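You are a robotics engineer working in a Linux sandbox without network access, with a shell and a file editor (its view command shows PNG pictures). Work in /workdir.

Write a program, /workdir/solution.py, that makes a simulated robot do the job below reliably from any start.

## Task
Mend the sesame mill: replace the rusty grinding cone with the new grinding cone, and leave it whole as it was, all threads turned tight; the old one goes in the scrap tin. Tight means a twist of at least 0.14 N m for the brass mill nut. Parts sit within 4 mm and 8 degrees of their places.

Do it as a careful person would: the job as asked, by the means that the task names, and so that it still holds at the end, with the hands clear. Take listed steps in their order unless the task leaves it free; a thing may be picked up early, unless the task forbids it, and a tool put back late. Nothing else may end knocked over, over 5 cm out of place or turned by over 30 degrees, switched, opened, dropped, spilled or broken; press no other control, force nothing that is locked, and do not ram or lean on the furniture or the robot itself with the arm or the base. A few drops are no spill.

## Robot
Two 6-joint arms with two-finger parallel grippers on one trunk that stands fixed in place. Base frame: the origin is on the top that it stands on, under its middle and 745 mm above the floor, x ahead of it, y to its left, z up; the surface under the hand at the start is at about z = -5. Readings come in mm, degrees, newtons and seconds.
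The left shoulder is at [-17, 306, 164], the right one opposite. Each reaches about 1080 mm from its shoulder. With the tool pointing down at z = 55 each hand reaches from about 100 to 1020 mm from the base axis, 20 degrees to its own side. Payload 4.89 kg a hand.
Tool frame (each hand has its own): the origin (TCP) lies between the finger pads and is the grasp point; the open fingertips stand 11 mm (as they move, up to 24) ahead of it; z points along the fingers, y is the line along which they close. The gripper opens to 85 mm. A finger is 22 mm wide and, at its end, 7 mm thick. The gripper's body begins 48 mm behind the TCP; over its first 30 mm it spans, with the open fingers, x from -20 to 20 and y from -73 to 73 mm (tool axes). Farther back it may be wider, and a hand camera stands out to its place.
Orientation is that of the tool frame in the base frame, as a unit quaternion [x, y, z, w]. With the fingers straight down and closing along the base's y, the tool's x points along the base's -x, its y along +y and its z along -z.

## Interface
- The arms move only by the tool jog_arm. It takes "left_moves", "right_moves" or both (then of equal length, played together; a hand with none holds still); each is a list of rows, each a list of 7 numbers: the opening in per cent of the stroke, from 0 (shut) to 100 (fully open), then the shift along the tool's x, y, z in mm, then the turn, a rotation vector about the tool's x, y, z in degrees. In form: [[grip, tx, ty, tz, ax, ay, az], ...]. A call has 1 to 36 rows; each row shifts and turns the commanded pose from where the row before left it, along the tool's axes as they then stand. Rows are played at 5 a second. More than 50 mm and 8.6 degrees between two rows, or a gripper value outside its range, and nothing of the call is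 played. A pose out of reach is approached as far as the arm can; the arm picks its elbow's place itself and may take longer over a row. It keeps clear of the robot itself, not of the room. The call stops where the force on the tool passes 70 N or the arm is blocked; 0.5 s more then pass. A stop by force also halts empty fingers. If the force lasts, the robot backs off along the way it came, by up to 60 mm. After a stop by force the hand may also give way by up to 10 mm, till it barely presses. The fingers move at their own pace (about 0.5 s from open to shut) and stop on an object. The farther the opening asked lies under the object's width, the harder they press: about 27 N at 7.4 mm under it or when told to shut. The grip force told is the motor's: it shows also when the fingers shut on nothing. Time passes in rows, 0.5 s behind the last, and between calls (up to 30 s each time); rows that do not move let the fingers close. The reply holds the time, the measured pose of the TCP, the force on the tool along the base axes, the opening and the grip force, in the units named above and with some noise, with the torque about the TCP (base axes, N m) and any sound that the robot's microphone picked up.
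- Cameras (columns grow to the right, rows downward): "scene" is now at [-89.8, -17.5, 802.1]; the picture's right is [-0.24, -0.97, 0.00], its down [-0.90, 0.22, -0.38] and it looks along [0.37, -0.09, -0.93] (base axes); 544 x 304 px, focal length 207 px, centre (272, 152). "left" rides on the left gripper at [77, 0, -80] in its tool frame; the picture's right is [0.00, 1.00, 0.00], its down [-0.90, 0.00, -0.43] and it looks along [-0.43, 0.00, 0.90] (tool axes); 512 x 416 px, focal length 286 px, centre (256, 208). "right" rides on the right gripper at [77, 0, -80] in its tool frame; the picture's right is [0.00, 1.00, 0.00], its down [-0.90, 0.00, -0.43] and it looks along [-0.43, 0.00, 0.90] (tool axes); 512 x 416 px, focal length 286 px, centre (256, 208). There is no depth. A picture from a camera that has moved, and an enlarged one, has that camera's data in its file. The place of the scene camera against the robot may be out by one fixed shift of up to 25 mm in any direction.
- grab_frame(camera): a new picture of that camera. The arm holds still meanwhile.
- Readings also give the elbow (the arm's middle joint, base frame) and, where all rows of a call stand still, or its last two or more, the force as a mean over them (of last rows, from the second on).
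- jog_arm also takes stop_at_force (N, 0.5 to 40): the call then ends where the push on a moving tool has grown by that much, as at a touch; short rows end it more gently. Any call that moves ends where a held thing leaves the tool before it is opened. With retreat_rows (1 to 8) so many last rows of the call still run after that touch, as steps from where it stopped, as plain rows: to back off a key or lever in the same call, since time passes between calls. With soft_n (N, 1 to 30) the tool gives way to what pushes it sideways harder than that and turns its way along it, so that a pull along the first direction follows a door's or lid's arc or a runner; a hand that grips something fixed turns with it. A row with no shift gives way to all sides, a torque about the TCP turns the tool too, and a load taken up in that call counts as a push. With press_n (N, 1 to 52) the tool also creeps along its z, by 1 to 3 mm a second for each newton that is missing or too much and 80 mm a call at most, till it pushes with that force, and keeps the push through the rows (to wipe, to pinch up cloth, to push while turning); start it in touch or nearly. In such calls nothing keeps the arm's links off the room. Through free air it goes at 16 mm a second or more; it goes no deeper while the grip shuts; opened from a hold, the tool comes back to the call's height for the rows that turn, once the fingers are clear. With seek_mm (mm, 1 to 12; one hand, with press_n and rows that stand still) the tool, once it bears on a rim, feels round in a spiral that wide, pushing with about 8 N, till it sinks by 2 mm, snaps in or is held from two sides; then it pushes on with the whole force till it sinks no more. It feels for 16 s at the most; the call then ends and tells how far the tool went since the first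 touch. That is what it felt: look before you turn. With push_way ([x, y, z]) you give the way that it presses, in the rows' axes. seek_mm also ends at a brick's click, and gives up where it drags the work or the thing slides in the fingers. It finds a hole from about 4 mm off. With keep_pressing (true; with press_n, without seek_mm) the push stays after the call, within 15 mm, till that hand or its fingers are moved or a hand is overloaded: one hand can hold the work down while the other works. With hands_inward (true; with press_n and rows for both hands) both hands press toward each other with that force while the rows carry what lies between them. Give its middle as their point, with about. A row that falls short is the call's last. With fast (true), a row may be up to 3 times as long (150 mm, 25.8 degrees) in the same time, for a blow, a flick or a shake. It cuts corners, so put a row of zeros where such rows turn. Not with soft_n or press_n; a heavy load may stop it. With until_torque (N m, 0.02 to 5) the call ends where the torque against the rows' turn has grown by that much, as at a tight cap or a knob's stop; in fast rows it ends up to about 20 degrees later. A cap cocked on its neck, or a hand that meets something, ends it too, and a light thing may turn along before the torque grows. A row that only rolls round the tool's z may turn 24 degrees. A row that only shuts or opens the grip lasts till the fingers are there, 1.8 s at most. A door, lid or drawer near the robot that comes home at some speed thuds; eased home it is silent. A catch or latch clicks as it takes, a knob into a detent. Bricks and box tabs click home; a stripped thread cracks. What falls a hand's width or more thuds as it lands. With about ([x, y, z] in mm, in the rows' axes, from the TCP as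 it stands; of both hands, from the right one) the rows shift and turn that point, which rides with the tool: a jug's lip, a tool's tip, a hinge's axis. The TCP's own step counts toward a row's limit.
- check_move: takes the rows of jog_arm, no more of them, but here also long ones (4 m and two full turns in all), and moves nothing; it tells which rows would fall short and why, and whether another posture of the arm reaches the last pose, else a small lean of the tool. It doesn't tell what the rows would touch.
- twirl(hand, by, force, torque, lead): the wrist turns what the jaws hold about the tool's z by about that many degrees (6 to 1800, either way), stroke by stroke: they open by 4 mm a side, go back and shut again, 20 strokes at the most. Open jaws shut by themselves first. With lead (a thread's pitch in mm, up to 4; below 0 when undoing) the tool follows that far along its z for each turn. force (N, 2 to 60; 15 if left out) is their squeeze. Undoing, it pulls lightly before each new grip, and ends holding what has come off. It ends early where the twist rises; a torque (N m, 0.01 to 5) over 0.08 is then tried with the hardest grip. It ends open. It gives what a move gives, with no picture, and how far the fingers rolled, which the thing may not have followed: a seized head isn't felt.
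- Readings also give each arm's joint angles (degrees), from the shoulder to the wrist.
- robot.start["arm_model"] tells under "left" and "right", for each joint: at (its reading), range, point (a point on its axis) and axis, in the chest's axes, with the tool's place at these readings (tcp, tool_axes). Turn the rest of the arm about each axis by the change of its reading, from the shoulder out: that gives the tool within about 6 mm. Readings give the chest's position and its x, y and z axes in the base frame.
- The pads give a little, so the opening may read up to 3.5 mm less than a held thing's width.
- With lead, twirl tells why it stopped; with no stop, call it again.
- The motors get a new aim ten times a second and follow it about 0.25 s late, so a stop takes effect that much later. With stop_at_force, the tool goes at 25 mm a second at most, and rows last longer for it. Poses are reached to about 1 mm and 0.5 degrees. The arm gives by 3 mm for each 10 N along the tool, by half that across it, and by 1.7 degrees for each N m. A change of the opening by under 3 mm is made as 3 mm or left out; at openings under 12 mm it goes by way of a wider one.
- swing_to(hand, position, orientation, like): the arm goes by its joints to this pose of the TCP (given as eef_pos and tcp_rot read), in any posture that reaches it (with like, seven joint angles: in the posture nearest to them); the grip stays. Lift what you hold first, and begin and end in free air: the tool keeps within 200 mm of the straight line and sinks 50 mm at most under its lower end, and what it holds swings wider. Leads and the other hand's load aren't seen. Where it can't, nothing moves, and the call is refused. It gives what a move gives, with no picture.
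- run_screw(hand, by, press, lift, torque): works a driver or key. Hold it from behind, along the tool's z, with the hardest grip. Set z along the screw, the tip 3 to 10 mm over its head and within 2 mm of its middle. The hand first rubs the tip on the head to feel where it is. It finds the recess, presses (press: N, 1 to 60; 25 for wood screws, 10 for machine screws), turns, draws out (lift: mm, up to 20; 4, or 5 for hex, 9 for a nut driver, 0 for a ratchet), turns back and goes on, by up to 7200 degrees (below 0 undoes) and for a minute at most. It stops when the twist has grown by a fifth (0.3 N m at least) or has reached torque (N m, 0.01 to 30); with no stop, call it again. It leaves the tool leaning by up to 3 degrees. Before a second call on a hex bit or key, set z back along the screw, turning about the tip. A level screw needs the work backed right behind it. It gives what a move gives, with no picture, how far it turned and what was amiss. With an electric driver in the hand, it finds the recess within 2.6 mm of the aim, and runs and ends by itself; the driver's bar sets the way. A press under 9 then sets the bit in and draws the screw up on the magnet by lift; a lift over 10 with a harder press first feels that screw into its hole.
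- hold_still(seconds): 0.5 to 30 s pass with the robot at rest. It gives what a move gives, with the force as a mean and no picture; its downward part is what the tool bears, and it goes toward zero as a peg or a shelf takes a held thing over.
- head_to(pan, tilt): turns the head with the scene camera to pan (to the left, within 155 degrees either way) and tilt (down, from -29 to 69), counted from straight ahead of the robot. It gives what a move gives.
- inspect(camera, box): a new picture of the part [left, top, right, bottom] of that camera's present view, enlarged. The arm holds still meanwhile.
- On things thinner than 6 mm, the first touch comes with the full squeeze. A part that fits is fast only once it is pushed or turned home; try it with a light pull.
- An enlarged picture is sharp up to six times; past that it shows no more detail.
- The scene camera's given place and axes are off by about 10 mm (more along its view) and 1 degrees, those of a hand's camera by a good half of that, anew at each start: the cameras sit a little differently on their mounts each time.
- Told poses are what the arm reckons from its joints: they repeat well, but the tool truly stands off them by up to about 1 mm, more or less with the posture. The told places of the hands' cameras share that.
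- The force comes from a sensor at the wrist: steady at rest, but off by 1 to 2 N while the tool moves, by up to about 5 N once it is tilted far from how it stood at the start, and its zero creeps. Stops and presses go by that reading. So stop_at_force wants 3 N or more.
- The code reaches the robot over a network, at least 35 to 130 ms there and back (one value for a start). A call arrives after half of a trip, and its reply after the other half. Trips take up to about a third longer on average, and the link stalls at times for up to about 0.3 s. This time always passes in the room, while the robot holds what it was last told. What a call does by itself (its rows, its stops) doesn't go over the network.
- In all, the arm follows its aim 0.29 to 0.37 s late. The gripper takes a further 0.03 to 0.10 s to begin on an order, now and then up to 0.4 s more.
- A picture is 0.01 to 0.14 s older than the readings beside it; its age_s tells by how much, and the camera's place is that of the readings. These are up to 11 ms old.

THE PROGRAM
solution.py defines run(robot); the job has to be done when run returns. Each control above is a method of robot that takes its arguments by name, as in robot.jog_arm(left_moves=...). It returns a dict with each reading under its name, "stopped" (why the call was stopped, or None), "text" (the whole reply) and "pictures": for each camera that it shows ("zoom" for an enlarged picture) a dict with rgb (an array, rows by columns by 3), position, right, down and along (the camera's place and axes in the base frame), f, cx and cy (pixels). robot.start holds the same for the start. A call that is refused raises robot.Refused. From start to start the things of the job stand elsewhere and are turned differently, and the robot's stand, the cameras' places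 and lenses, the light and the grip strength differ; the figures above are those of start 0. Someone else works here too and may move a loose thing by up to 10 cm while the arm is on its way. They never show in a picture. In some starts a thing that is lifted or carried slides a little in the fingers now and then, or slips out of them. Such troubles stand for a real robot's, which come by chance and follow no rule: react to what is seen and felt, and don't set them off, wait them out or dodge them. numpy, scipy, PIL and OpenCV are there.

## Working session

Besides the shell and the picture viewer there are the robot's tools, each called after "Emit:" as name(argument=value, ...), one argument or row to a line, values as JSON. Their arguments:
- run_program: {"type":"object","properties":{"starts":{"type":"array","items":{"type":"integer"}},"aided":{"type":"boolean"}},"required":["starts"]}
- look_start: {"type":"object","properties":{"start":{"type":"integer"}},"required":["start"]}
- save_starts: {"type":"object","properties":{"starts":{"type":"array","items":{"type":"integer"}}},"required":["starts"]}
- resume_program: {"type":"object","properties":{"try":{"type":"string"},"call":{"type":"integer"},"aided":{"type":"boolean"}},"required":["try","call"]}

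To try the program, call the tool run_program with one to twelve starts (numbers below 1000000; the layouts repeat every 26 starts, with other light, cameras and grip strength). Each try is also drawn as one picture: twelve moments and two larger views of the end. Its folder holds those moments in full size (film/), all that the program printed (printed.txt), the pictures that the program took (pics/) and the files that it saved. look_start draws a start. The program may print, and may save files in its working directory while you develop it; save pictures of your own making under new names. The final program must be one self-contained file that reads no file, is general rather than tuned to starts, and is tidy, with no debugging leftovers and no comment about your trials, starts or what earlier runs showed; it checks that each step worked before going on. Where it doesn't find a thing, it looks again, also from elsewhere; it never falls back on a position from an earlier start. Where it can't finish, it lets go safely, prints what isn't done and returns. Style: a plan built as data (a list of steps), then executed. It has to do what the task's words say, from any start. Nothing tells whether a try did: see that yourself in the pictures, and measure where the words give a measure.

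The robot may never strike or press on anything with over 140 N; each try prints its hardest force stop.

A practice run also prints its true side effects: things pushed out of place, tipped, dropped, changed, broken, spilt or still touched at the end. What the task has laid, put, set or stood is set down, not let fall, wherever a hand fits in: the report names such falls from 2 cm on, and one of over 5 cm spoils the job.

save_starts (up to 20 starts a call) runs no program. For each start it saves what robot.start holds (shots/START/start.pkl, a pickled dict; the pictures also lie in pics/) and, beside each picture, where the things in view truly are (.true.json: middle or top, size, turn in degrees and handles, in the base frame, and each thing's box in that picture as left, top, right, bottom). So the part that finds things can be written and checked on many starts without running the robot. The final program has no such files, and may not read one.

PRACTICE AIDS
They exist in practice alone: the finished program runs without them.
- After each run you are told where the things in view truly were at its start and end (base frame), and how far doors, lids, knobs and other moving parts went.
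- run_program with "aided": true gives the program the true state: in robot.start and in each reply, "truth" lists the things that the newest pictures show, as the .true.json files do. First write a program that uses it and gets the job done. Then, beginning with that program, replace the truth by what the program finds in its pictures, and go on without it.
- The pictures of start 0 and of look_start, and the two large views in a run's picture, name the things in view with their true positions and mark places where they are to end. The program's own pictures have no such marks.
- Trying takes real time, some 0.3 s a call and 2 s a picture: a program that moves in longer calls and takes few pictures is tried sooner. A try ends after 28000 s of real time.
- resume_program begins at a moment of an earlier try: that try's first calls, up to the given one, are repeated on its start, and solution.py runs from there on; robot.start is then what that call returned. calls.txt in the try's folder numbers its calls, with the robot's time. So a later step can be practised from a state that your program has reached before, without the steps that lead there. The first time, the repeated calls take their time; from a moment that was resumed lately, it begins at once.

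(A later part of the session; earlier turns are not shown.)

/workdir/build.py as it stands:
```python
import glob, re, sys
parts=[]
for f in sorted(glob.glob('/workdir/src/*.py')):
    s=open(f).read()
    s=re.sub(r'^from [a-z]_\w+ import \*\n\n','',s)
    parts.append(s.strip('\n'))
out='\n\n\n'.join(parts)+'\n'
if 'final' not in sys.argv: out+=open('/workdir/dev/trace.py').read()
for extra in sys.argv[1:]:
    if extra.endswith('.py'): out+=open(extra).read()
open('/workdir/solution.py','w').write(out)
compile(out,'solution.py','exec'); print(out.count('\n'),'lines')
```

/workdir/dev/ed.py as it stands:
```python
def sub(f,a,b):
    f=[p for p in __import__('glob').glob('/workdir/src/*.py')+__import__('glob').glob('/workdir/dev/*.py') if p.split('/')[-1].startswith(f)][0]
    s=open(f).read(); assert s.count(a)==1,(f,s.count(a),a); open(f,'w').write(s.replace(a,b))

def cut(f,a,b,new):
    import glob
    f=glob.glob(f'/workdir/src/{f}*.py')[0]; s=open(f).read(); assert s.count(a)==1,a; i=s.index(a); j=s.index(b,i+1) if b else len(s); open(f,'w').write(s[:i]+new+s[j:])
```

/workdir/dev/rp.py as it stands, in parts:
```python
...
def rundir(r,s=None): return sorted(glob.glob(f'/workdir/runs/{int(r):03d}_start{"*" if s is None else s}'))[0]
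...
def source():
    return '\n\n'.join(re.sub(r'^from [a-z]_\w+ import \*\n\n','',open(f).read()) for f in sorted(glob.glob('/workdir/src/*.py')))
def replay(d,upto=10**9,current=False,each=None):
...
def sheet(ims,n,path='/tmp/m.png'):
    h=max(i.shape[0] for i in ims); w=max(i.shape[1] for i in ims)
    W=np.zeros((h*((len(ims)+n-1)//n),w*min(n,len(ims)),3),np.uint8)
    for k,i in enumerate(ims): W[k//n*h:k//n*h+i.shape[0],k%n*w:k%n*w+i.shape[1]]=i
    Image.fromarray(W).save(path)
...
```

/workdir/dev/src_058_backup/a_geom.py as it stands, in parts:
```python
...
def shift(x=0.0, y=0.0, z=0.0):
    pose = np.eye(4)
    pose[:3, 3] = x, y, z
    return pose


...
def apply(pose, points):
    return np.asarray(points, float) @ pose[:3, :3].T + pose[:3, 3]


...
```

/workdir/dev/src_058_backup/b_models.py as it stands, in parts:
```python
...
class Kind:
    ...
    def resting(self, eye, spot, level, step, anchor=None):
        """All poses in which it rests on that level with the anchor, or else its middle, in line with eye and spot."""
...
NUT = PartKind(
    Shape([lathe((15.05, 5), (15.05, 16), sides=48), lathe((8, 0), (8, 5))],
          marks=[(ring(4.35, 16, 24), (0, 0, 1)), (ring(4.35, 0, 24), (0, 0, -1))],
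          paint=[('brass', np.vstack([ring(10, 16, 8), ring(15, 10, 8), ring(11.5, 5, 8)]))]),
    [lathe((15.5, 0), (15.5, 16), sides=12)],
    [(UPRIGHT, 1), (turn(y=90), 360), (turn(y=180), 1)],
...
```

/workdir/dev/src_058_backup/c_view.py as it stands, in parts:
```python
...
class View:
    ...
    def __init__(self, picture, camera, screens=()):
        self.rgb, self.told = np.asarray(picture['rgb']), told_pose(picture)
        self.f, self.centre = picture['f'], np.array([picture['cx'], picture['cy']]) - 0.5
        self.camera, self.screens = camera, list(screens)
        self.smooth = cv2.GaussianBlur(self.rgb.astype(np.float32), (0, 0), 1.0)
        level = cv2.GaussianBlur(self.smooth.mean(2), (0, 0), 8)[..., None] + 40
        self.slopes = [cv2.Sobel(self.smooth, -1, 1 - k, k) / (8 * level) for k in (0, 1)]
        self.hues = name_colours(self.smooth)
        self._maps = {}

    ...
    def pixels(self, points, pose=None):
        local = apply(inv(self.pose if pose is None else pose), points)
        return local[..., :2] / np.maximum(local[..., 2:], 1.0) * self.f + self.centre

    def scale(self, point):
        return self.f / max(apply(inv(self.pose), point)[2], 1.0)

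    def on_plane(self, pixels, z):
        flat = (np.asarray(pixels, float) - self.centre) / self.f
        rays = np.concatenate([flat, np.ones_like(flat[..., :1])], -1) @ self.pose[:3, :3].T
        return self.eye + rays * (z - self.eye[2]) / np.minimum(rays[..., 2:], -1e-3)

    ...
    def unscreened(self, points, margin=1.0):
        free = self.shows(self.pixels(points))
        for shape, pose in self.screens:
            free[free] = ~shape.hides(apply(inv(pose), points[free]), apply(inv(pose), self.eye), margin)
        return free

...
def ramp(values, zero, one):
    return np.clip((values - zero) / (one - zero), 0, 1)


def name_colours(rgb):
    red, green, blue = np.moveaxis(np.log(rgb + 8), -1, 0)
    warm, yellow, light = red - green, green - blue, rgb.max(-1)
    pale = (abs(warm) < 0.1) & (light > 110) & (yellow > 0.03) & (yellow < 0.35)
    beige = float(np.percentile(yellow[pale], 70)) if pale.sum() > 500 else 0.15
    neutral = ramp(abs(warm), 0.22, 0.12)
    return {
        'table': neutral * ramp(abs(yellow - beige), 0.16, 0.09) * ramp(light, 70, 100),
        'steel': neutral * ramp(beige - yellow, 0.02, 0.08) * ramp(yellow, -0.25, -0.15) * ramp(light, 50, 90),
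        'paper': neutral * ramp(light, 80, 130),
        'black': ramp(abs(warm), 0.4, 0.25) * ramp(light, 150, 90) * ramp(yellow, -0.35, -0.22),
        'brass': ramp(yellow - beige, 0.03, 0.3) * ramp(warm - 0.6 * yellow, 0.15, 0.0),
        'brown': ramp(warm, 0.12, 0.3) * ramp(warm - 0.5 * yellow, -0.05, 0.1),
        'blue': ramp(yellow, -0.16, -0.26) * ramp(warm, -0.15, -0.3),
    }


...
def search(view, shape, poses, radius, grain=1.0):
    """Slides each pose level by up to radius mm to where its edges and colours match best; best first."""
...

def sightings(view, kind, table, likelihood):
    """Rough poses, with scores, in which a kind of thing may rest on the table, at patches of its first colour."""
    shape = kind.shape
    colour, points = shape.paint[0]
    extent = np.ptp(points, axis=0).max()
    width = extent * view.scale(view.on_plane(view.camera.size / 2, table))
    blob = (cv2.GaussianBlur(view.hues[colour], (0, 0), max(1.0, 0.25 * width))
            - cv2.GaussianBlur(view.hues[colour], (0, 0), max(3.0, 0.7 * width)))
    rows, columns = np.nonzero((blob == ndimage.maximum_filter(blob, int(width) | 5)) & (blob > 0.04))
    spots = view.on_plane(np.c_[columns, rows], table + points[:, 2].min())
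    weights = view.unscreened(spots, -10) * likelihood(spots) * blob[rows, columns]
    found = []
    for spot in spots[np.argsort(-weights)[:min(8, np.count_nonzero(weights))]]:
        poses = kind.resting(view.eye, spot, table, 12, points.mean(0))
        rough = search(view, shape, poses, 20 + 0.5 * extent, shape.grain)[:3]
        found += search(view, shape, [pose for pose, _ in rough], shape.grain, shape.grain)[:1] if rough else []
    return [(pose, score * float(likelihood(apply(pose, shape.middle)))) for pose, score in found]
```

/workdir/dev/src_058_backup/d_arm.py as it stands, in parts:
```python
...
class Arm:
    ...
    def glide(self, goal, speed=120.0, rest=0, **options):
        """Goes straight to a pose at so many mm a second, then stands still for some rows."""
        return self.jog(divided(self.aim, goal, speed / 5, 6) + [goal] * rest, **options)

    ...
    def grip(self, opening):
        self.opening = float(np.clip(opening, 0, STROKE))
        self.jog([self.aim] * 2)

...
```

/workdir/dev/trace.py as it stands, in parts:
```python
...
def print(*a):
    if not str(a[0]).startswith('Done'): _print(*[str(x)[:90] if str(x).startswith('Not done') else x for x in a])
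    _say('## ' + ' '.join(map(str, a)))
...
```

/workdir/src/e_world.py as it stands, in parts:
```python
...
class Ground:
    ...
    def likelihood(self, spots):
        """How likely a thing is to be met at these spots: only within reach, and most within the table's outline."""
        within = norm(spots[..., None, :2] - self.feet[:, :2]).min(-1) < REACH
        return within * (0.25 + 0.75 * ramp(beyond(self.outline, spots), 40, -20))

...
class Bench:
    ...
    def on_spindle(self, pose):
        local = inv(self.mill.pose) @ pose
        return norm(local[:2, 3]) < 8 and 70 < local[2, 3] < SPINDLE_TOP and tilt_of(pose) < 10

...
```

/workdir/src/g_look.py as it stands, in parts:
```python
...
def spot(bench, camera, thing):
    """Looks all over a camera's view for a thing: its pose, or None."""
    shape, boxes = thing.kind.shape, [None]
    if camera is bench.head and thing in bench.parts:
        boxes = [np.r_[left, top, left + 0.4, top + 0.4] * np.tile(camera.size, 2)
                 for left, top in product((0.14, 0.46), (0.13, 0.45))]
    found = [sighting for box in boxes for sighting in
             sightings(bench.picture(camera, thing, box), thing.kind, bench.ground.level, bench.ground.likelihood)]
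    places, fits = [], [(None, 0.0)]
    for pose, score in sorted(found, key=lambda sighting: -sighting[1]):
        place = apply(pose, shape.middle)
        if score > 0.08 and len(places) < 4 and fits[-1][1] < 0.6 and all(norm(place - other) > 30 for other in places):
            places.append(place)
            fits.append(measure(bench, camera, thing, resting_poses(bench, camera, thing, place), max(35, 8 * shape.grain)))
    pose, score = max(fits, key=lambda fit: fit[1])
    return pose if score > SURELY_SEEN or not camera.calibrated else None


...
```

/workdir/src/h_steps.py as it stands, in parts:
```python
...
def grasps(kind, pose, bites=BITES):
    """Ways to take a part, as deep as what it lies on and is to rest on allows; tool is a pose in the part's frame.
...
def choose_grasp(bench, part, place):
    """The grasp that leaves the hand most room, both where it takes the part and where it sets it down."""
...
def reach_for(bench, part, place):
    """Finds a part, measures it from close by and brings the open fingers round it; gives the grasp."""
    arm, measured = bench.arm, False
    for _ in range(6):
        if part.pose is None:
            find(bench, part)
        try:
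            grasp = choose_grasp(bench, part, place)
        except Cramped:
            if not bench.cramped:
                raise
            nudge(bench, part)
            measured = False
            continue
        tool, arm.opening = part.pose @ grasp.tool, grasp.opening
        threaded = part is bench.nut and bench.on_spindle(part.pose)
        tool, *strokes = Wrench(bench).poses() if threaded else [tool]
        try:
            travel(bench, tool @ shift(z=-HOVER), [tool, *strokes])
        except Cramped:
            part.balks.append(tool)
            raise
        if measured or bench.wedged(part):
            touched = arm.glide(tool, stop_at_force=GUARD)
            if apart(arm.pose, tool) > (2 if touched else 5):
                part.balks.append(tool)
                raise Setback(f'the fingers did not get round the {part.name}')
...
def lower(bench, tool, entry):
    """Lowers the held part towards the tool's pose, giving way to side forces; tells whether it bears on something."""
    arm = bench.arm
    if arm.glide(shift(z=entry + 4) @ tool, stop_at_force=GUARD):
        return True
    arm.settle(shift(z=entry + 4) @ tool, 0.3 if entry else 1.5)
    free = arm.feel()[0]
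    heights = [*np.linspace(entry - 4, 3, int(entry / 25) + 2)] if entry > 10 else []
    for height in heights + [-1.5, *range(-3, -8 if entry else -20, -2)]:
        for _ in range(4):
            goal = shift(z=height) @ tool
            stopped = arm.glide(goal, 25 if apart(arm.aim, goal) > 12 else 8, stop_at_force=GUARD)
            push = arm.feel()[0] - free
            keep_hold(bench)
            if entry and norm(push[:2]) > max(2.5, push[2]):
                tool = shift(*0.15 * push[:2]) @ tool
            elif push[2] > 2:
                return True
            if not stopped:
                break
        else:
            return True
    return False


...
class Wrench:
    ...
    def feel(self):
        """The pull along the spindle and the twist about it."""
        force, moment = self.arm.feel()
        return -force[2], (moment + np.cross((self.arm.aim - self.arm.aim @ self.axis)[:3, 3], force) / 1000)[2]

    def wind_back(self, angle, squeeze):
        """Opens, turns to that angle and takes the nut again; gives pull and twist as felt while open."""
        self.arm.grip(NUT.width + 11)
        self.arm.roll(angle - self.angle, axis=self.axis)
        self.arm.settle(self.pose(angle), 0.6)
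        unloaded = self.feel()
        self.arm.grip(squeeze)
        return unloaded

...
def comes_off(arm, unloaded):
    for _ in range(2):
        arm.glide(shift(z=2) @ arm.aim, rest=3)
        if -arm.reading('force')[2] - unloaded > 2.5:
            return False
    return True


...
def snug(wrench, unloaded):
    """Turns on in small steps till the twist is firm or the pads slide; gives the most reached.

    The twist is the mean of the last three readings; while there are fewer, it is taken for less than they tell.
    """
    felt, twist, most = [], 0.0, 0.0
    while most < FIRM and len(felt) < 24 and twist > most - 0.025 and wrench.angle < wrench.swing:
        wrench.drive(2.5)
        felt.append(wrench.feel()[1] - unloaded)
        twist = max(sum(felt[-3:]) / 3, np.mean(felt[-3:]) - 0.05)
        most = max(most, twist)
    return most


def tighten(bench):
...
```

```bash
cd /workdir && sed -n 780,826p runs/060_start156/log.txt | cut -c1-150 | sed 's/^ *//' | grep -v "TRUE \(rusty\|mill crank\)"; echo; sed -n 121,150p runs/060_start156/log.txt | grep -v "match(" | sed -E 's/(travel\(\([^)]*\)).*/\1/' | cut -c1-150;  sed -n 457,484p runs/060_start156/log.txt | grep -v "match(" | sed -E 's/(travel\(\([^)]*\)).*/\1/' | cut -c1-150
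```

```text
#356 t676.4 jog_ l6 g30  [168.5, 1452.8, 209.3] F[2.8, 6.8, 3.6] M[-0.31, 0.15, 0.17] w28.1 f18.3 r8.9  
TRUE brass mill nut ([168.0, 1456.0, 192.0], -147.0, 0)
#357 t677.9 jog_ l4 g30  [168.4, 1452.8, 209.3] F[4.1, 6.2, 1.1] M[-0.26, 0.11, 0.17] w28.1 f18.5 r9.0  
#358 t679.5 jog_ l4 g30  [168.4, 1452.8, 209.3] F[3.7, 5.7, -1.4] M[-0.25, 0.06, 0.16] w28.1 f18.1 r9.0  
comes_off(-3.60) = False
#359 t681.3 jog_ l2 g48  [168.4, 1452.8, 209.2] F[2.2, 0.4, 2.8] M[-0.35, 0.16, 0.2] w41.0 f0.1 r9.0  
#360 t683.0 jog_ l5 g48  [164.6, 1452.4, 213.7] F[2.1, 1.2, 3.1] M[-0.45, 0.36, 0.11] w41.0 f0.0 r-25.2  
#361 t684.0 jog_ l1 g48  [165.8, 1452.2, 208.6] F[2.1, 0.7, 3.5] M[-0.42, 0.37, 0.14] w41.0 f0.0 r-25.1  
#362 t684.9 jog_ l1 g48  [165.7, 1452.2, 208.7] F[2.2, 0.7, 3.4] M[-0.42, 0.36, 0.15] w41.0 f0.0 r-25.1  
#363 t685.8 jog_ l1 g48  [165.7, 1452.2, 208.7] F[2.0, 0.8, 3.2] M[-0.4, 0.35, 0.14] w41.0 f0.1 r-25.1  
#364 t686.8 jog_ l1 g48  [164.8, 1453.0, 209.1] F[2.7, 0.6, 3.4] M[-0.41, 0.42, 0.2] w41.0 f0.1 r-25.2  
#365 t688.1 jog_ l3 g48  [165.0, 1452.9, 209.1] F[2.8, 0.5, 3.3] M[-0.38, 0.42, 0.21] w41.0 f0.1 r-25.2  
#366 t689.7 jog_ l2 g30  [165.7, 1453.0, 209.2] F[5.1, 2.0, 4.1] M[-0.42, 0.35, 0.12] w28.1 f16.9 r-25.2  
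TRUE brass mill nut ([168.0, 1456.0, 192.0], -144.0, 0)
#367 t691.6 jog_ l6 g30  [168.3, 1452.7, 209.4] F[3.6, 7.4, 3.4] M[-0.47, 0.16, 0.22] w28.1 f18.6 r9.0  
TRUE brass mill nut ([168.0, 1456.0, 192.0], -102.0, 0)
#368 t693.2 jog_ l4 g30  [168.2, 1452.7, 209.4] F[4.9, 6.6, 0.7] M[-0.38, 0.12, 0.2] w28.1 f18.3 r9.1  
comes_off(-3.30) = False
#369 t695.4 jog_ l2 g48  [168.3, 1452.8, 209.4] F[2.2, 1.1, 3.0] M[-0.44, 0.14, 0.22] w41.0 f0.0 r9.1  
#370 t697.3 jog_ l5 g48  [165.2, 1452.5, 211.4] F[2.7, 0.1, 3.7] M[-0.39, 0.43, 0.23] w41.0 f0.2 r-25.1  
#371 t698.2 jog_ l1 g48  [165.1, 1452.5, 210.1] F[2.4, 0.6, 3.8] M[-0.44, 0.4, 0.17] w41.0 f0.0 r-25.2  
#372 t699.6 jog_ l3 g48  [165.1, 1452.5, 210.0] F[2.5, 0.5, 3.8] M[-0.42, 0.42, 0.19] w41.0 f0.0 r-25.2  
#373 t701.1 jog_ l2 g30  [165.6, 1452.5, 210.2] F[3.6, 5.1, 4.6] M[-0.42, 0.42, 0.19] w28.1 f19.2 r-25.1  
TRUE brass mill nut ([168.0, 1456.0, 192.0], -98.0, 0)
#374 t703.1 jog_ l6 g30  [168.5, 1452.2, 210.3] F[2.2, 6.0, 3.3] M[-0.44, 0.15, 0.23] w28.1 f17.8 r8.9  
TRUE brass mill nut ([168.0, 1456.0, 192.0], -57.0, 0)
#375 t704.6 jog_ l4 g30  [168.5, 1452.2, 210.3] F[4.0, 5.8, 1.7] M[-0.38, 0.13, 0.23] w28.1 f18.6 r9.0  
#376 t706.2 jog_ l4 g30  [168.5, 1452.2, 210.3] F[3.8, 5.5, -0.7] M[-0.37, 0.09, 0.23] w28.1 f17.8 r9.0  
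comes_off(-3.80) = False
#377 t708.0 jog_ l2 g48  [168.5, 1452.2, 210.2] F[2.5, 1.0, 3.2] M[-0.48, 0.16, 0.25] w41.0 f0.0 r9.0  
#378 t709.7 jog_ l5 g48  [165.1, 1451.3, 213.5] F[2.5, 0.9, 3.2] M[-0.42, 0.4, 0.17] w41.0 f0.0 r-25.0  
#379 t710.6 jog_ l1 g48  [165.3, 1452.6, 210.2] F[2.7, 0.4, 3.3] M[-0.37, 0.41, 0.21] w41.0 f0.1 r-25.1  
#380 t712.0 jog_ l3 g48  [165.2, 1452.6, 210.1] F[2.3, 0.3, 3.3] M[-0.36, 0.38, 0.18] w41.0 f0.0 r-25.1  
#381 t714.2 jog_ l2 g30  [166.0, 1453.3, 210.3] F[5.0, 0.5, 5.6] M[-0.37, 0.35, 0.18] w28.1 f19.3 r-25.1  
TRUE brass mill nut ([168.0, 1456.0, 192.0], -52.0, 0)
#382 t716.3 jog_ l6 g30  [168.2, 1453.2, 210.6] F[2.5, 6.5, 5.7] M[-0.24, 0.09, 0.15] w28.1 f18.9 r9.0  
TRUE brass mill nut ([168.0, 1456.0, 193.0], -12.0, 0)
#383 t717.8 jog_ l4 g30  [168.2, 1453.2, 210.6] F[2.2, 6.1, 3.5] M[-0.23, 0.06, 0.17] w27.7 f18.7 r9.1  
#384 t719.4 jog_ l4 g30  [168.2, 1453.2, 210.7] F[1.8, 5.6, 1.1] M[-0.3, 0.02, 0.14] w27.7 f18.5 r9.1  
comes_off(-3.30) = True
#385 t720.7 jog_ l2 g0  [168.2, 1453.2, 210.7] F[2.1, 6.1, 1.0] M[-0.34, 0.05, 0.15] w27.7 f37.9 r9.2  
#386 t722.5 jog_ l5 g0  [169.0, 1451.8, 265.3] F[2.1, 1.3, -21.3] M[-0.61, 0.09, 0.22] w27.7 f37.8 r9.2  
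TRUE sesame mill ([168.0, 1458.0, 150.0], -91.0, 2)
TRUE brass mill nut ([169.0, 1455.0, 247.0], -11.0, 2)
## Setback: the nut has slipped out of the fingers.

> find(new cone)
> travel((113.44 1171.32 300.00 y156.2 t180.0)
     #50 t71.7 jog_ l12 g100  [113.7, 1171.6, 299.6] F[0.5, 0.1, -0.6] M[-0.02, 0.07, 0.0] w85.1 f0.0 r-120.0  
     #51 grab_frame {'camera': 'left'} 
     #52 inspect {'camera': 'left', 'box': [56, 10, 258, 175]} 
  measure(left, new cone, [(22.40 1106.36 -4.37 y0.0 t0.0) ..204], 35) = [None, 0.10]
     #53 inspect {'camera': 'left', 'box': [146, 0, 315, 137]} 
  measure(left, new cone, [(13.16 1197.72 -4.37 y0.0 t0.0) ..204], 35) = [None, 0.09]
     #54 inspect {'camera': 'left', 'box': [372, 249, 512, 363]} 
  measure(left, new cone, [(463.43 1355.74 -4.37 y0.0 t0.0) ..204], 35) = [None, 0.29]
  spot(left, new cone) = None
     #55 inspect {'camera': 'scene', 'box': [76, 40, 294, 161]} 
     #56 inspect {'camera': 'scene', 'box': [76, 137, 294, 258]} 
     #57 inspect {'camera': 'scene', 'box': [250, 40, 468, 161]} 
     #58 inspect {'camera': 'scene', 'box': [250, 137, 468, 258]} 
     #59 inspect {'camera': 'scene', 'box': [240, 174, 330, 224]} 
  measure(scene, new cone, [(46.62 1126.85 -0.37 y0.0 t0.0) ..204], 35) = [None, 0.18]
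     #60 inspect {'camera': 'scene', 'box': [230, 175, 320, 226]} 
> recover()
> find(new cone)
> travel((113.44 1171.32 300.00 y-83.8 t180.0)
     #146 t343.0 jog_ l36 g100  [236.5, 646.0, 409.7] F[0.4, -0.6, 0.0] M[0.07, 0.07, -0.04] w85.1 f0.0 r0.0  
     #147 t347.4 jog_ l18 g100  [112.9, 1171.0, 299.2] F[0.9, 0.0, 0.3] M[-0.02, 0.17, -0.01] w85.1 f0.1 r-0.1  
     #148 grab_frame {'camera': 'left'} 
     #149 inspect {'camera': 'left', 'box': [0, 212, 147, 331]} 
  measure(left, new cone, [(388.41 1381.71 -4.37 y0.0 t0.0) ..204], 35) = [(388.65 1382.43 -4.37 y22.3 t0.0), 0.59]
     #150 inspect {'camera': 'left', 'box': [224, 28, 421, 188]} 
  measure(left, new cone, [(36.42 1122.39 -4.37 y0.0 t0.0) ..204], 35) = [None, 0.10]
     #151 inspect {'camera': 'left', 'box': [238, 92, 414, 235]} 
  measure(left, new cone, [(18.91 1182.80 -4.37 y0.0 t0.0) ..204], 35) = [None, 0.07]
     #152 inspect {'camera': 'left', 'box': [248, 229, 391, 346]} 
  measure(left, new cone, [(-12.18 1369.86 -4.37 y0.0 t0.0) ..204], 35) = [None, 0.11]
  spot(left, new cone) = (388.65 1382.43 -4.37 y22.3 t0.0)
## Done: have the new cone standing ready.
```

```bash
cd /workdir && sed -n 121,454p runs/060_start156/log.txt | grep "^> travel\|measure(.*(3[6-9][0-9]\.[0-9]* 1[34]\|measure(.*(4[0-3][0-9]\.[0-9]* 1[34]" | sed -E 's/(travel\(\([^)]*\)).*/\1/' | cut -c1-130; sed -n 1,82p runs/060_start156/log.txt | grep "head \|measure(scene, \(leaf\|new\)" | cut -c1-120; python - <<'EOF'
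from PIL import Image
import glob
d='/workdir/runs/060_start156/pics/'
f=sorted(glob.glob(d+'*_scene.png')); print([x[-13:] for x in f[:8]])
Image.open(f[4]).convert('RGB').resize((1088,608)).save('/tmp/m.png')
EOF
```

```text
> travel((113.44 1171.32 300.00 y156.2 t180.0)
> travel((150.00 1200.00 300.00 y153.2 t180.0)
> travel((150.00 1000.00 300.00 y154.4 t180.0)
> travel((276.61 1255.54 255.43 y-87.4 t150.0)
> travel((350.00 1090.00 300.00 y-102.8 t180.0)
> travel((350.00 1000.00 300.00 y-104.6 t180.0)
> travel((208.11 1270.51 255.43 y-99.0 t150.0)
> travel((150.00 800.00 300.00 y-83.3 t180.0)
> travel((350.00 800.00 300.00 y-111.1 t180.0)
> travel((150.00 600.00 300.00 y-74.9 t180.0)
> travel((260.00 400.00 300.00 y-143.9 t180.0)
> travel((227.78 122.22 300.00 y142.5 t180.0)
> travel((150.00 0.00 300.00 y120.3 t180.0)
> travel((150.00 -200.00 300.00 y110.6 t180.0)
     #3 t3.2 head  {'pan': 83.15781634527302, 'tilt': 26.28160066361633} [383.7, 60.1, 420.5] F[0.1, -0.5, -0.1] M[0.07,
  measure(scene, leaflet, [(284.79 1409.12 -6.77 y0.0 t0.0) ..48], 70.40) = [None, 0.18]
  measure(scene, leaflet, [(165.31 758.00 -6.77 y0.0 t0.0) ..48], 70.40) = [None, 0.12]
  measure(scene, leaflet, [(-681.23 1294.03 -6.77 y0.0 t0.0) ..48], 70.40) = [None, 0.15]
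     #15 t13.7 head  {'pan': -80.0, 'tilt': 26.4} [383.7, 60.1, 420.4] F[0.0, -0.5, 0.1] M[0.07, -0.01, 0.0] w85.1 f0.1 
  measure(scene, leaflet, [(143.84 -674.97 -6.77 y0.0 t0.0) ..48], 70.40) = [None, 0.27]
     #19 t19.1 head  {'pan': 80.0, 'tilt': 26.4} [383.7, 60.1, 420.4] F[0.1, -0.1, -0.1] M[0.02, 0.02, 0.0] w85.1 f0.0 r
  measure(scene, leaflet, [(279.14 1400.89 -6.77 y0.0 t0.0) ..48], 70.40) = [None, 0.22]
  measure(scene, leaflet, [(319.17 1584.15 -6.77 y0.0 t0.0) ..48], 70.40) = [None, 0.14]
  measure(scene, leaflet, [(167.44 757.38 -6.77 y0.0 t0.0) ..48], 70.40) = [None, 0.12]
  measure(scene, leaflet, [(-677.37 1250.74 -6.77 y0.0 t0.0) ..48], 70.40) = [None, 0.16]
     #26 t25.7 head  {'pan': 83.1, 'tilt': 26.4} [383.7, 60.1, 420.4] F[-0.1, -0.2, 0.1] M[0.04, -0.01, 0.01] w85.1 f0.1
  measure(scene, new cone, [(89.33 1187.01 -1.00 y0.0 t0.0) ..204], 35) = [None, 0.10]
  measure(scene, new cone, [(-7.29 917.47 -5.00 y0.0 t0.0) ..204], 35) = [None, 0.07]
['000_scene.png', '001_scene.png', '004_scene.png', '005_scene.png', '008_scene.png', '010_scene.png', '011_scene.png', '017_scene.png']
```

View /tmp/m.png

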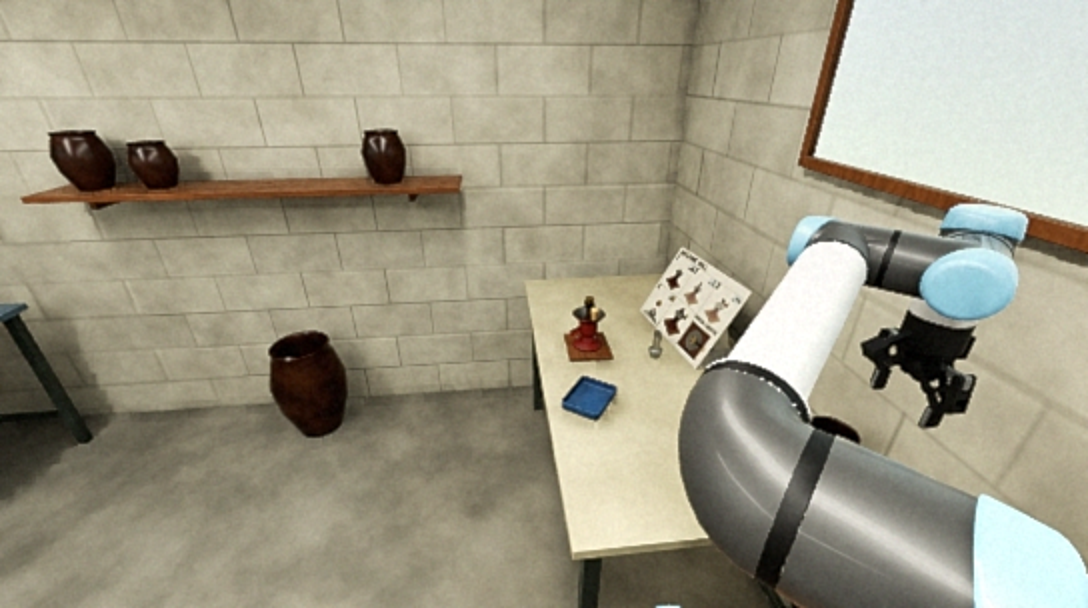

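```bash
cd /workdir && sed -n 121,454p runs/060_start156/log.txt | grep -A12 "travel((276.61\|travel((350.00 1090" | grep -v "match(" | cut -c1-130; cat dev/rp.py | head -60
```

```text
> travel((276.61 1255.54 255.43 y-87.4 t150.0))
     #72 t136.5 jog_ l27 g100  [276.2, 1255.7, 255.8] F[1.0, -0.4, 2.5] M[-0.14, 0.12, 0.06] w85.1 f0.0 r8.3  
     #73 grab_frame {'camera': 'left'} 
     #74 inspect {'camera': 'left', 'box': [10, 106, 179, 244]} 
  measure(left, new cone, [(460.82 1427.35 -4.37 y0.0 t0.0) ..204], 35) = [None, 0.22]
     #75 inspect {'camera': 'left', 'box': [301, 35, 512, 207]} 
  measure(left, new cone, [(18.76 1326.57 -4.37 y0.0 t0.0) ..204], 35) = [None, 0.08]
--
> travel((350.00 1090.00 300.00 y-102.8 t180.0))
     #84 t164.2 jog_ l10 g100  [349.6, 1089.9, 300.2] F[0.5, 0.6, -0.1] M[-0.09, 0.1, -0.01] w85.1 f0.0 r-0.1  
     #85 grab_frame {'camera': 'left'} 
     #86 inspect {'camera': 'left', 'box': [349, 171, 504, 296]} 
  measure(left, new cone, [(145.25 1257.86 -4.37 y0.0 t0.0) ..204], 35) = [None, 0.07]
     #87 inspect {'camera': 'left', 'box': [252, 124, 419, 259]} 
  measure(left, new cone, [(257.62 1169.66 -4.37 y0.0 t0.0) ..204], 35) = [None, 0.04]
"""offline replay: ns, bench, ev = replay(run_dir, upto, current=False); ev lists (call no, view, shape, poses, args, result) of every match"""
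import sys, pickle, glob, os, cv2, numpy as np, re, io, contextlib
from PIL import Image
def rundir(r,s=None): return sorted(glob.glob(f'/workdir/runs/{int(r):03d}_start{"*" if s is None else s}'))[0]
def unpack(rep):
    rep=dict(rep); rep['pictures']={k:{**p,'rgb':cv2.imdecode(p['rgb'],1)} for k,p in rep['pictures'].items()}; return rep
class End(BaseException): pass
class Fake:
    class Refused(Exception): pass
    def __init__(s,rec,upto): s.rec=rec; s.n=0; s.upto=upto; s.start=unpack(rec[0][2])
    def __getattr__(s,name):
        def call(**k):
            if s.n>=min(s.upto,len(s.rec)-1): raise End()
            s.n+=1; nm,k0,rep=s.rec[s.n]
            if nm!=name: print('diverged at',s.n,nm,name); raise End()
            if isinstance(rep,str): raise s.Refused(rep)
            return unpack(rep)
        return call
def source():
    return '\n\n'.join(re.sub(r'^from [a-z]_\w+ import \*\n\n','',open(f).read()) for f in sorted(glob.glob('/workdir/src/*.py')))
def replay(d,upto=10**9,current=False,each=None):
    src=source() if current else open(d+'/solution.py').read().split('# ---- development only')[0]
    full=open(d+'/solution.py').read().split('# ---- development only')
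    src+=''.join('\n#'+x for x in full[2:] if '_chart' not in x)
    ns={'_pk':pickle,'_zl':__import__('zlib'),'print':lambda *a:None,'_print':lambda *a:None,'_say':lambda *a:None}; exec(compile(src,'sol','exec'),ns); rob=Fake(pickle.load(open(d+'/rec.pkl','rb')),upto); ev=[]; views={}; B=[]
    m=ns['match']
    def match(view,shape,poses,*a,**k):
        r=m(view,shape,poses,*a,**k); ev.append(dict(n=view.n,view=view,shape=shape,poses=poses,args=a,res=r,err=view.camera.error.copy()))
        if each: each(ns,ev.pop())
        return r
    ns['match']=match; pic=ns['Bench'].picture
    def picture(b,*a,**k):
        if not B: B.append(b)
        v=pic(b,*a,**k); v.n=rob.n; views[0 if each else rob.n]=v; return v
    ns['Bench'].picture=picture
    try: ns['run'](rob)
    except End: pass
    ns['match']=m
    return ns,B[0],ev,views
def draw(view,items,k=1,text=''):
    im=cv2.resize(view.rgb,None,fx=k,fy=k,interpolation=cv2.INTER_CUBIC if k>1 else cv2.INTER_AREA)
    for j,(shape,pose) in enumerate(items):
        _,px,_=view.outline(shape,pose)
        for u,v in (px+.5)*k-.5: cv2.circle(im,(int(round(u)),int(round(v))),1,[(0,255,0),(255,0,255),(0,255,255),(255,0,0)][j%4],-1)
    cv2.putText(im,text,(5,15),0,.5,(255,0,0),1)
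    return im
def drawev(e,k=1,tag=''):
    v=e['view']; old=v.camera.error; v.camera.error=e['err']; im=draw(v,[(e['shape'],e['res'][0])],k,f"{tag}#{e['n']} {e['res'][1]:.2f}"); v.camera.error=old; return im
def sheet(ims,n,path='/tmp/m.png'):
    h=max(i.shape[0] for i in ims); w=max(i.shape[1] for i in ims)
    W=np.zeros((h*((len(ims)+n-1)//n),w*min(n,len(ims)),3),np.uint8)
    for k,i in enumerate(ims): W[k//n*h:k//n*h+i.shape[0],k%n*w:k%n*w+i.shape[1]]=i
    Image.fromarray(W).save(path)
if __name__=='__main__':
    mode=sys.argv[1]; d=rundir(sys.argv[2],sys.argv[3]); N=[int(x) for x in sys.argv[4:]]; k=1 if len(N)<=6 else .75
    if mode=='raw':
        rec=pickle.load(open(d+'/rec.pkl','rb')); ims=[]
        for n in N:
            im=cv2.resize(list(unpack(rec[n][2])['pictures'].values())[0]['rgb'],None,fx=k,fy=k,interpolation=cv2.INTER_AREA); cv2.putText(im,f'#{n}',(5,15),0,.5,(255,0,0),1); ims.append(im)
    else:
```

```bash
cd /workdir && cat > /tmp/t.py <<'EOF'
import sys; sys.path.insert(0,'dev')
from rp import *
ns,b,ev,views=replay(rundir(60,156),86)
ims=[]
for n in (73,85):
    v=views[n]; ims.append(v.rgb); ims.append(np.dstack([(255*v.hues['steel']).astype(np.uint8)]*3))
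    p=np.array([389,1381,5.]); print(v.pixels(p),v.unscreened(p[None],-10),b.ground.likelihood(p))
    print([(x[:2,3].round().tolist(),round(s,2)) for x,s in ns['sightings'](v,b.new_cone.kind,b.ground.level,b.ground.likelihood)])
sheet(ims,2)
EOF
OMP_NUM_THREADS=2 python /tmp/t.py
```

```text
[152.561594   125.72552357] [ True] 1.0
[([507.0, 1415.0], 0.19), ([154.0, 1281.0], 0.12), ([546.0, 1525.0], 0.0), ([-104.0, 1530.0], 0.05), ([-18.0, 1300.0], 0.15)]
[265.65946385 306.43369264] [ True] 1.0
[([302.0, 1179.0], 0.15), ([112.0, 1231.0], 0.2), ([253.0, 1035.0], 0.06), ([626.0, 1416.0], 0.09)]
```

View /tmp/m.png

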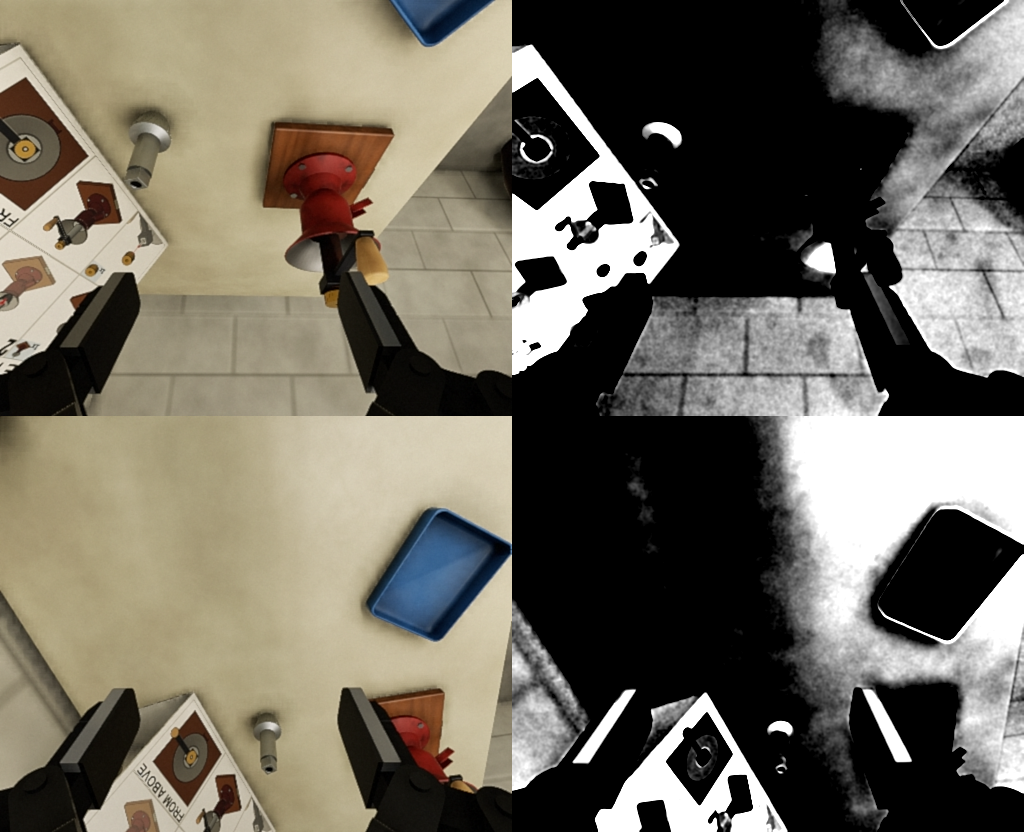

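```bash
cd /workdir && cat > /tmp/e.py <<'EOF'
import sys; sys.path.insert(0,'dev')
from ed import *
cut('c_', 'def sightings(', None, '''def patches(view, colour, width):
    """Pixels amid patches of a colour that are about so wide, and how clear each is; steel also mirrors the table."""
    for name in (colour, 'dusky') if colour == 'steel' else (colour,):
        blob = (cv2.GaussianBlur(view.hues[name], (0, 0), max(1.0, 0.25 * width))
                - cv2.GaussianBlur(view.hues[name], (0, 0), max(3.0, 0.7 * width)))
        rows, columns = np.nonzero((blob == ndimage.maximum_filter(blob, int(width) | 5)) & (blob > 0.04))
        yield np.c_[columns, rows], blob[rows, columns]


def sightings(view, kind, table, likelihood):
    """Rough poses, with scores, in which a kind of thing may rest on the table, at patches of its first colour."""
    shape, found = kind.shape, []
    colour, points = shape.paint[0]
    extent = np.ptp(points, axis=0).max()
    for pixels, clear in patches(view, colour, extent * view.scale(view.on_plane(view.camera.size / 2, table))):
        spots = view.on_plane(pixels, table + points[:, 2].min())
        weights = view.unscreened(spots, -10) * likelihood(spots) * clear
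        for place in spots[np.argsort(-weights)[:min(8, np.count_nonzero(weights))]]:
            poses = kind.resting(view.eye, place, table, 12, points.mean(0))
            rough = search(view, shape, poses, 20 + 0.5 * extent, shape.grain)[:3]
            found += search(view, shape, [pose for pose, _ in rough], shape.grain, shape.grain)[:1] if rough else []
    return [(pose, score * float(likelihood(apply(pose, shape.middle)))) for pose, score in found]
''')
sub('c_', """        'paper': neutral""", """        'dusky': neutral * ramp(light / (cv2.blur(light, (81, 81)) + 1), 0.95, 0.85) * ramp(light, 40, 70),
        'paper': neutral""")
sub('h_', '''    for _ in range(2):
        arm.glide(shift(z=2) @ arm.aim, rest=3)''', '''    for _ in range(4):
        arm.glide(shift(z=2) @ arm.aim, rest=3)''')
sub('h_', '''    def wind_back(self, angle, squeeze):
        """Opens, turns to that angle and takes the nut again; gives pull and twist as felt while open."""
        self.arm.grip(NUT.width + 11)
''', '''    def release(self):
        self.arm.grip(NUT.width + 11)

    def wind_back(self, angle, squeeze):
        """Opens, turns to that angle and takes the nut again; gives pull and twist as felt while open."""
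        self.release()
''')
sub('h_', '''    """Turns on in small steps till the twist is firm or the pads slide; gives the most reached.

    The twist is the mean of the last three readings; while there are fewer, it is taken for less than they tell.
    """''', '''    """Turns on in small steps till the twist is firm or the pads slide; gives the most reached.

    The twist is the mean of the last three readings; while there are fewer, it is taken for less than they tell.
    The sensor's zero shifts along a stroke, so it is read anew at the end, with open fingers.
    """''')
sub('h_', '''        most = max(most, twist)
    return most
''', '''        most = max(most, twist)
    wrench.release()
    return most + unloaded - wrench.feel()[1] if felt else 0.0
''')
sub('h_', '''        try:
            grasp = choose_grasp(bench, part, place)
''', '''        threaded = part is bench.nut and bench.on_spindle(part.pose)
        try:
            grasp = next(grasps(NUT, part.pose)) if threaded else choose_grasp(bench, part, place)
''')
sub('h_', '''        threaded = part is bench.nut and bench.on_spindle(part.pose)
        tool, *strokes''', '''        tool, *strokes''')
EOF
python /tmp/e.py; cat > /tmp/t.py <<'EOF'
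import sys; sys.path.insert(0,'dev')
from rp import *
ns,b,ev,views=replay(rundir(60,156),86)
N={}; exec(compile(source(),'s','exec'),N)
for n in (28,29,30,31,51,73,85):
    v=views[n]; v.hues=N['name_colours'](v.smooth); v._maps={}
    print(n,[(x[:2,3].round().tolist(),round(s,2)) for x,s in sorted(N['sightings'](v,b.new_cone.kind,b.ground.level,b.ground.likelihood),key=lambda a:-a[1])[:4]])
EOF
OMP_NUM_THREADS=2 python /tmp/t.py; cat src/b_models.py | sed -n '/^class Kind/,$p'
```

```text
28 []
29 [([-53.0, 1140.0], 0.13), ([-53.0, 935.0], 0.09), ([-40.0, 1138.0], 0.05), ([12.0, 982.0], 0.04)]
30 []
31 [([506.0, 1487.0], 0.27), ([116.0, 1257.0], 0.23), ([186.0, 1191.0], 0.15), ([-54.0, 1147.0], 0.13)]
51 [([-40.0, 950.0], 0.32), ([371.0, 1375.0], 0.31), ([46.0, 1140.0], 0.29), ([-38.0, 1196.0], 0.26)]
73 [([509.0, 1415.0], 0.21), ([507.0, 1415.0], 0.19), ([132.0, 1396.0], 0.17), ([-18.0, 1300.0], 0.15)]
85 [([127.0, 1114.0], 0.27), ([497.0, 1419.0], 0.22), ([112.0, 1231.0], 0.2), ([125.0, 1229.0], 0.17)]
class Kind:
    """How a thing looks, the room it takes, and the ways it can rest: (tipping, period of its look in yaw)."""

    def __init__(self, shape, bulk, rests):
        self.shape, self.bulk, self.rests = shape, Shape(screens=bulk), rests

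    def distance(self, points):
        return self.bulk.distance(points)

    def lowest(self, pose):
        return apply(pose, self.shape.corners)[:, 2].min()

    def laid(self, attitude, spot, level):
        """The pose in which it rests on that level with its middle over the spot."""
        middle = apply(attitude, self.shape.middle)
        return shift(spot[0] - middle[0], spot[1] - middle[1], level - self.lowest(attitude)) @ attitude

    def resting(self, eye, spot, level, step, anchor=None):
        """All poses in which it rests on that level with the anchor, or else its middle, in line with eye and spot."""
        poses = [self.laid(turn(z=yaw) @ tipping, spot, level)
                 for tipping, period in self.rests for yaw in np.arange(0, period, step)]
        anchors = [apply(pose, self.shape.middle if anchor is None else anchor) for pose in poses]
        return [shift(*(eye + (spot - eye) * (point - eye)[2] / (spot - eye)[2] - point)) @ pose
                for pose, point in zip(poses, anchors)]


class MillKind(Kind):
    """The mill's body, whose hopper is hollow round the spindle."""

    hollow = Shape(screens=[lathe((27, 114), (80, 171), sides=24)])

    def distance(self, points):
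        return np.maximum(self.bulk.distance(points), np.minimum(-self.hollow.distance(points), norm(points[..., :2]) - 5))


class Funnel(Shape):
    """Screens, and also the hopper's wall, which hides what is in it unless one looks in over the rim."""

    def hides(self, points, eye, margin=-0.2):
        depth = HOPPER_TOP - points[:, 2:]
        at_rim = points + (eye - points) * depth / np.maximum(eye[2] - points[:, 2:], 1.0)
        sunk = (depth[:, 0] > 0) & (norm(points[:, :2]) < 55) & (norm(at_rim[:, :2]) > 55)
        return sunk | super().hides(points, eye, margin)


Waist = namedtuple('Waist', 'x z width sides slants')


class PartKind(Kind):
    """A part of the mill: it fits every symmetry degrees, at the height seat, after sliding on by entry.

    It stands in the first of its rests and lies in the second. The fingers take it at one of its waists, best
    at the first, turned by any of the angles in sides and leaning from its axis by any of those in slants.
    """

    def __init__(self, shape, bulk, rests, waists, symmetry, seat, entry):
        super().__init__(shape, bulk, rests)
        self.waists, self.symmetry, self.seat, self.entry = waists, symmetry, seat, entry
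        self.waist, self.width = waists[0].z, waists[0].width
        self.yaws = [yaw for yaw in range(-42, 43, 6) if abs(yaw) <= rests[0][1] / 2]

    def tumbled(self, point, anchor, most_tilt):
        """Poses of all attitudes up to that tilt, with the anchor at a point."""
        return [shift(*point) @ turn(z=heading) @ turn(y=tilt) @ turn(z=roll) @ inv(shift(*anchor))
                for tilt in range(20, most_tilt + 1, 20) for heading in np.arange(0, 360, 20 / np.sin(np.radians(tilt)))
                for roll in range(0, self.rests[0][1], 24)]


def cone_kind(colour):
    shape = Shape([lathe((16.5, 0), (24, 30), (13, 34)), lathe((13, 34), (13, 85)),
                   block((-8.75, 8.75), (-8.75, 8.75), (85, 100))],
                  marks=[(ring(5.9, 100), (0, 0, 1)), (ring(5.9, 0), (0, 0, -1))],
                  paint=[(colour, np.vstack([lathe((19, 10), (22, 22), (18.5, 32), (13, 48), (13, 63), (13, 78), sides=8),
                                             ring(8.75, 93, 4), oblong(7, 7, 100)]))])
    bulk = [lathe((17, 0), (25, 30), (13, 35), sides=12), lathe((13.5, 34), (13.5, 85), sides=12),
            block((-8.5, 8.5), (-8.5, 8.5), (85, 99))]
    rests = [(UPRIGHT, 90), *((turn(y=tilt) @ turn(z=roll), 360) for tilt, roll in product((99.5, 72), (22.5, -22.5)))]
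    flats = np.arange(22.5, 360, 45)
    waists = [Waist(0, 72, 24, flats, range(0, 166, 15)), Waist(0, 27, 47, flats, range(90, 151, 15))]
    return PartKind(shape, bulk, rests, waists, symmetry=90, seat=83.0, entry=115.6)


def leaflet_kind():
    face = shift(y=-95, z=2) @ turn(x=62)
    sheet = apply(face, block((-210, 210), (0, 297), (-0.5, 0)))

    def printed(spots):
        return apply(face, [(u, v, 0) for u, v in spots])

    drawings = [[(76, 15), (187, 15), (187, 113), (76, 113)], [(-181, 168), (-128, 138), (-88, 165)],
                [(-55, 41), (8, 10), (56, 39)]]
    paint = [('brown', printed(product((85, 178), (25, 103)))),
             ('brown', printed([(-155, 165), (-132, 155), (-108, 165), (-132, 185), (-28, 38), (5, 26), (32, 38), (0, 60)])),
             ('paper', printed([*product((-190, -75, 62), (65, 95, 140, 200)),
                                (-25, 145), (60, 283), (180, 283), (190, 190)]))]
    shape = Shape([sheet], [(printed(drawing), face[:3, 2]) for drawing in drawings], paint=paint, tint=0.85, spacing=8)
    return Kind(shape, [np.vstack([sheet, oblong(210, 97, 0)]) * (1.05, 1, 1)], [(UPRIGHT, 360)])


HOPPER_AND_SPINDLE = Funnel(screens=[lathe((4.5, 183), (4.5, SPINDLE_TOP), sides=8)])
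MILL = MillKind(
    Shape([block((-84.7, 84.7), (-74.6, 74.6), (0, BOARD_TOP)), lathe((51.7, BOARD_TOP), (51.7, 24.4)),
           lathe((32.6, 113.5), (57.1, 139.7), (55.8, HOPPER_TOP), sides=96)],
          screens=[lathe((32.6, 75), (32.6, 113.5), sides=12), lathe((26, 24), (26, 75), sides=8),
                   lathe((18, 139), (23, 201), sides=8)],
          paint=[('brown', np.vstack([oblong(75, 65, 17.5), oblong(75, 25, 17.5), oblong(30, 65, 17.5)]))], spacing=4),
    [block((-85, 85), (-75, 75), (0, 18)), lathe((55, 18), (59, 142), sides=12), lathe((6, 140), (6, 199), sides=8)],
    [(UPRIGHT, 180)])
TIN = Kind(
    Shape([rounded(74.6, 59.6, 10, 0, 30)], paint=[('blue', np.vstack([oblong(55, 40, 30), oblong(20, 15, 30)]))],
          spacing=4),
    [block((-75, 75), (y, y + 4), (0, 30)) for y in (-60, 56)] + [block((x, x + 4), (-60, 60), (0, 30)) for x in (-75, 71)],
    [(UPRIGHT, 180)])
NUT = PartKind(
    Shape([lathe((15.05, 5), (15.05, 16), sides=48), lathe((8, 0), (8, 5))],
          marks=[(ring(4.35, 16, 24), (0, 0, 1)), (ring(4.35, 0, 24), (0, 0, -1))],
          paint=[('brass', np.vstack([ring(10, 16, 8), ring(15, 10, 8), ring(11.5, 5, 8)]))]),
    [lathe((15.5, 0), (15.5, 16), sides=12)],
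    [(UPRIGHT, 1), (turn(y=90), 360), (turn(y=180), 1)],
    [Waist(0, 10.5, 30, range(0, 360, 30), range(0, 181, 15))], symmetry=30, seat=184.0, entry=7.3)
CRANK = PartKind(
    Shape([block((-15.9, 15.9), (-15.9, 15.9), (0, 14.8)), block((15.9, 98), (-6.8, 6.8), (0.5, 5.9)),
           lathe((7, 5.9), (11.3, 30), (11.7, 40), (10, 44), sides=16, x=88)],
          marks=[(oblong(9.35, 9.35, 14.8), (0, 0, 1)), (oblong(9.35, 9.35, 0), (0, 0, -1))],
          paint=[('brass', np.vstack([ring(6, 44, 4, 88), ring(11.3, 30, 6, 88)])),
                 ('black', np.vstack([oblong(12.5, 12.5, 14.8), oblong(12.5, 12.5, 0),
                                      block((30, 45, 60), (0,), (0.5, 5.9))]))]),
    [block((-16, 16), (-16, 16), (0, 15)), block((16, 98), (-7, 7), (0, 6)), lathe((12, 6), (12, 44), sides=8, x=88)],
    [(turn(y=pitch) @ turn(x=roll), 360) for pitch, roll in ((0, 0), (3.3, 90), (3.3, -90), (5, 53), (5, -53), (197.3, 0))],
    [Waist(0, 7.5, 32, (0, 180), (0, 15, 30, 45, 165, 180)), Waist(88, 34, 23, (90, 270), range(15, 136, 15)),
     Waist(88, 34, 23, range(45, 360, 90), (30, 45, 60))],
    symmetry=360, seat=168.5, entry=14.5)
KINDS = {'mill': MILL, 'scrap tin': TIN, 'leaflet': leaflet_kind(), 'nut': NUT, 'crank': CRANK,
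         'rusty cone': cone_kind('brown'), 'new cone': cone_kind('steel')}
```

```bash
cd /workdir && cat > /tmp/e.py <<'EOF'
import sys; sys.path.insert(0,'dev')
from ed import *
sub('c_', '''def patches(view, colour, width):
    """Pixels amid patches of a colour that are about so wide, and how clear each is; steel also mirrors the table."""
    for name in (colour, 'dusky') if colour == 'steel' else (colour,):
''', '''def patches(view, colour, size):
    """Pixels amid patches of a colour and size, and how clear each is; steel may also just be darker than the table."""
    for name, width in [(colour, size)] + (colour == 'steel') * [('dusky', 0.35 * size)]:
''')
EOF
python /tmp/e.py; cat >> /tmp/t.py <<'EOF'
sheet([np.dstack([(255*views[n].hues['dusky']).astype(np.uint8)]*3) for n in (31,51,73,85)],2)
EOF
OMP_NUM_THREADS=2 python /tmp/t.py
```

```text
28 []
29 [([116.0, 1257.0], 0.25), ([122.0, 1265.0], 0.2), ([37.0, 1121.0], 0.2), ([-52.0, 1147.0], 0.13)]
30 []
31 [([523.0, 1423.0], 0.26), ([37.0, 1119.0], 0.23), ([116.0, 1257.0], 0.23), ([104.0, 1274.0], 0.19)]
51 [([371.0, 1375.0], 0.31), ([371.0, 1375.0], 0.31), ([371.0, 1375.0], 0.31), ([46.0, 1140.0], 0.29)]
73 [([490.0, 1435.0], 0.36), ([517.0, 1283.0], 0.22), ([509.0, 1415.0], 0.21), ([127.0, 1230.0], 0.19)]
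85 [([497.0, 1452.0], 0.34), ([127.0, 1116.0], 0.27), ([389.0, 1384.0], 0.26), ([115.0, 1228.0], 0.22)]
```

```bash
cd /workdir && python build.py
```

```text
2223 lines
```

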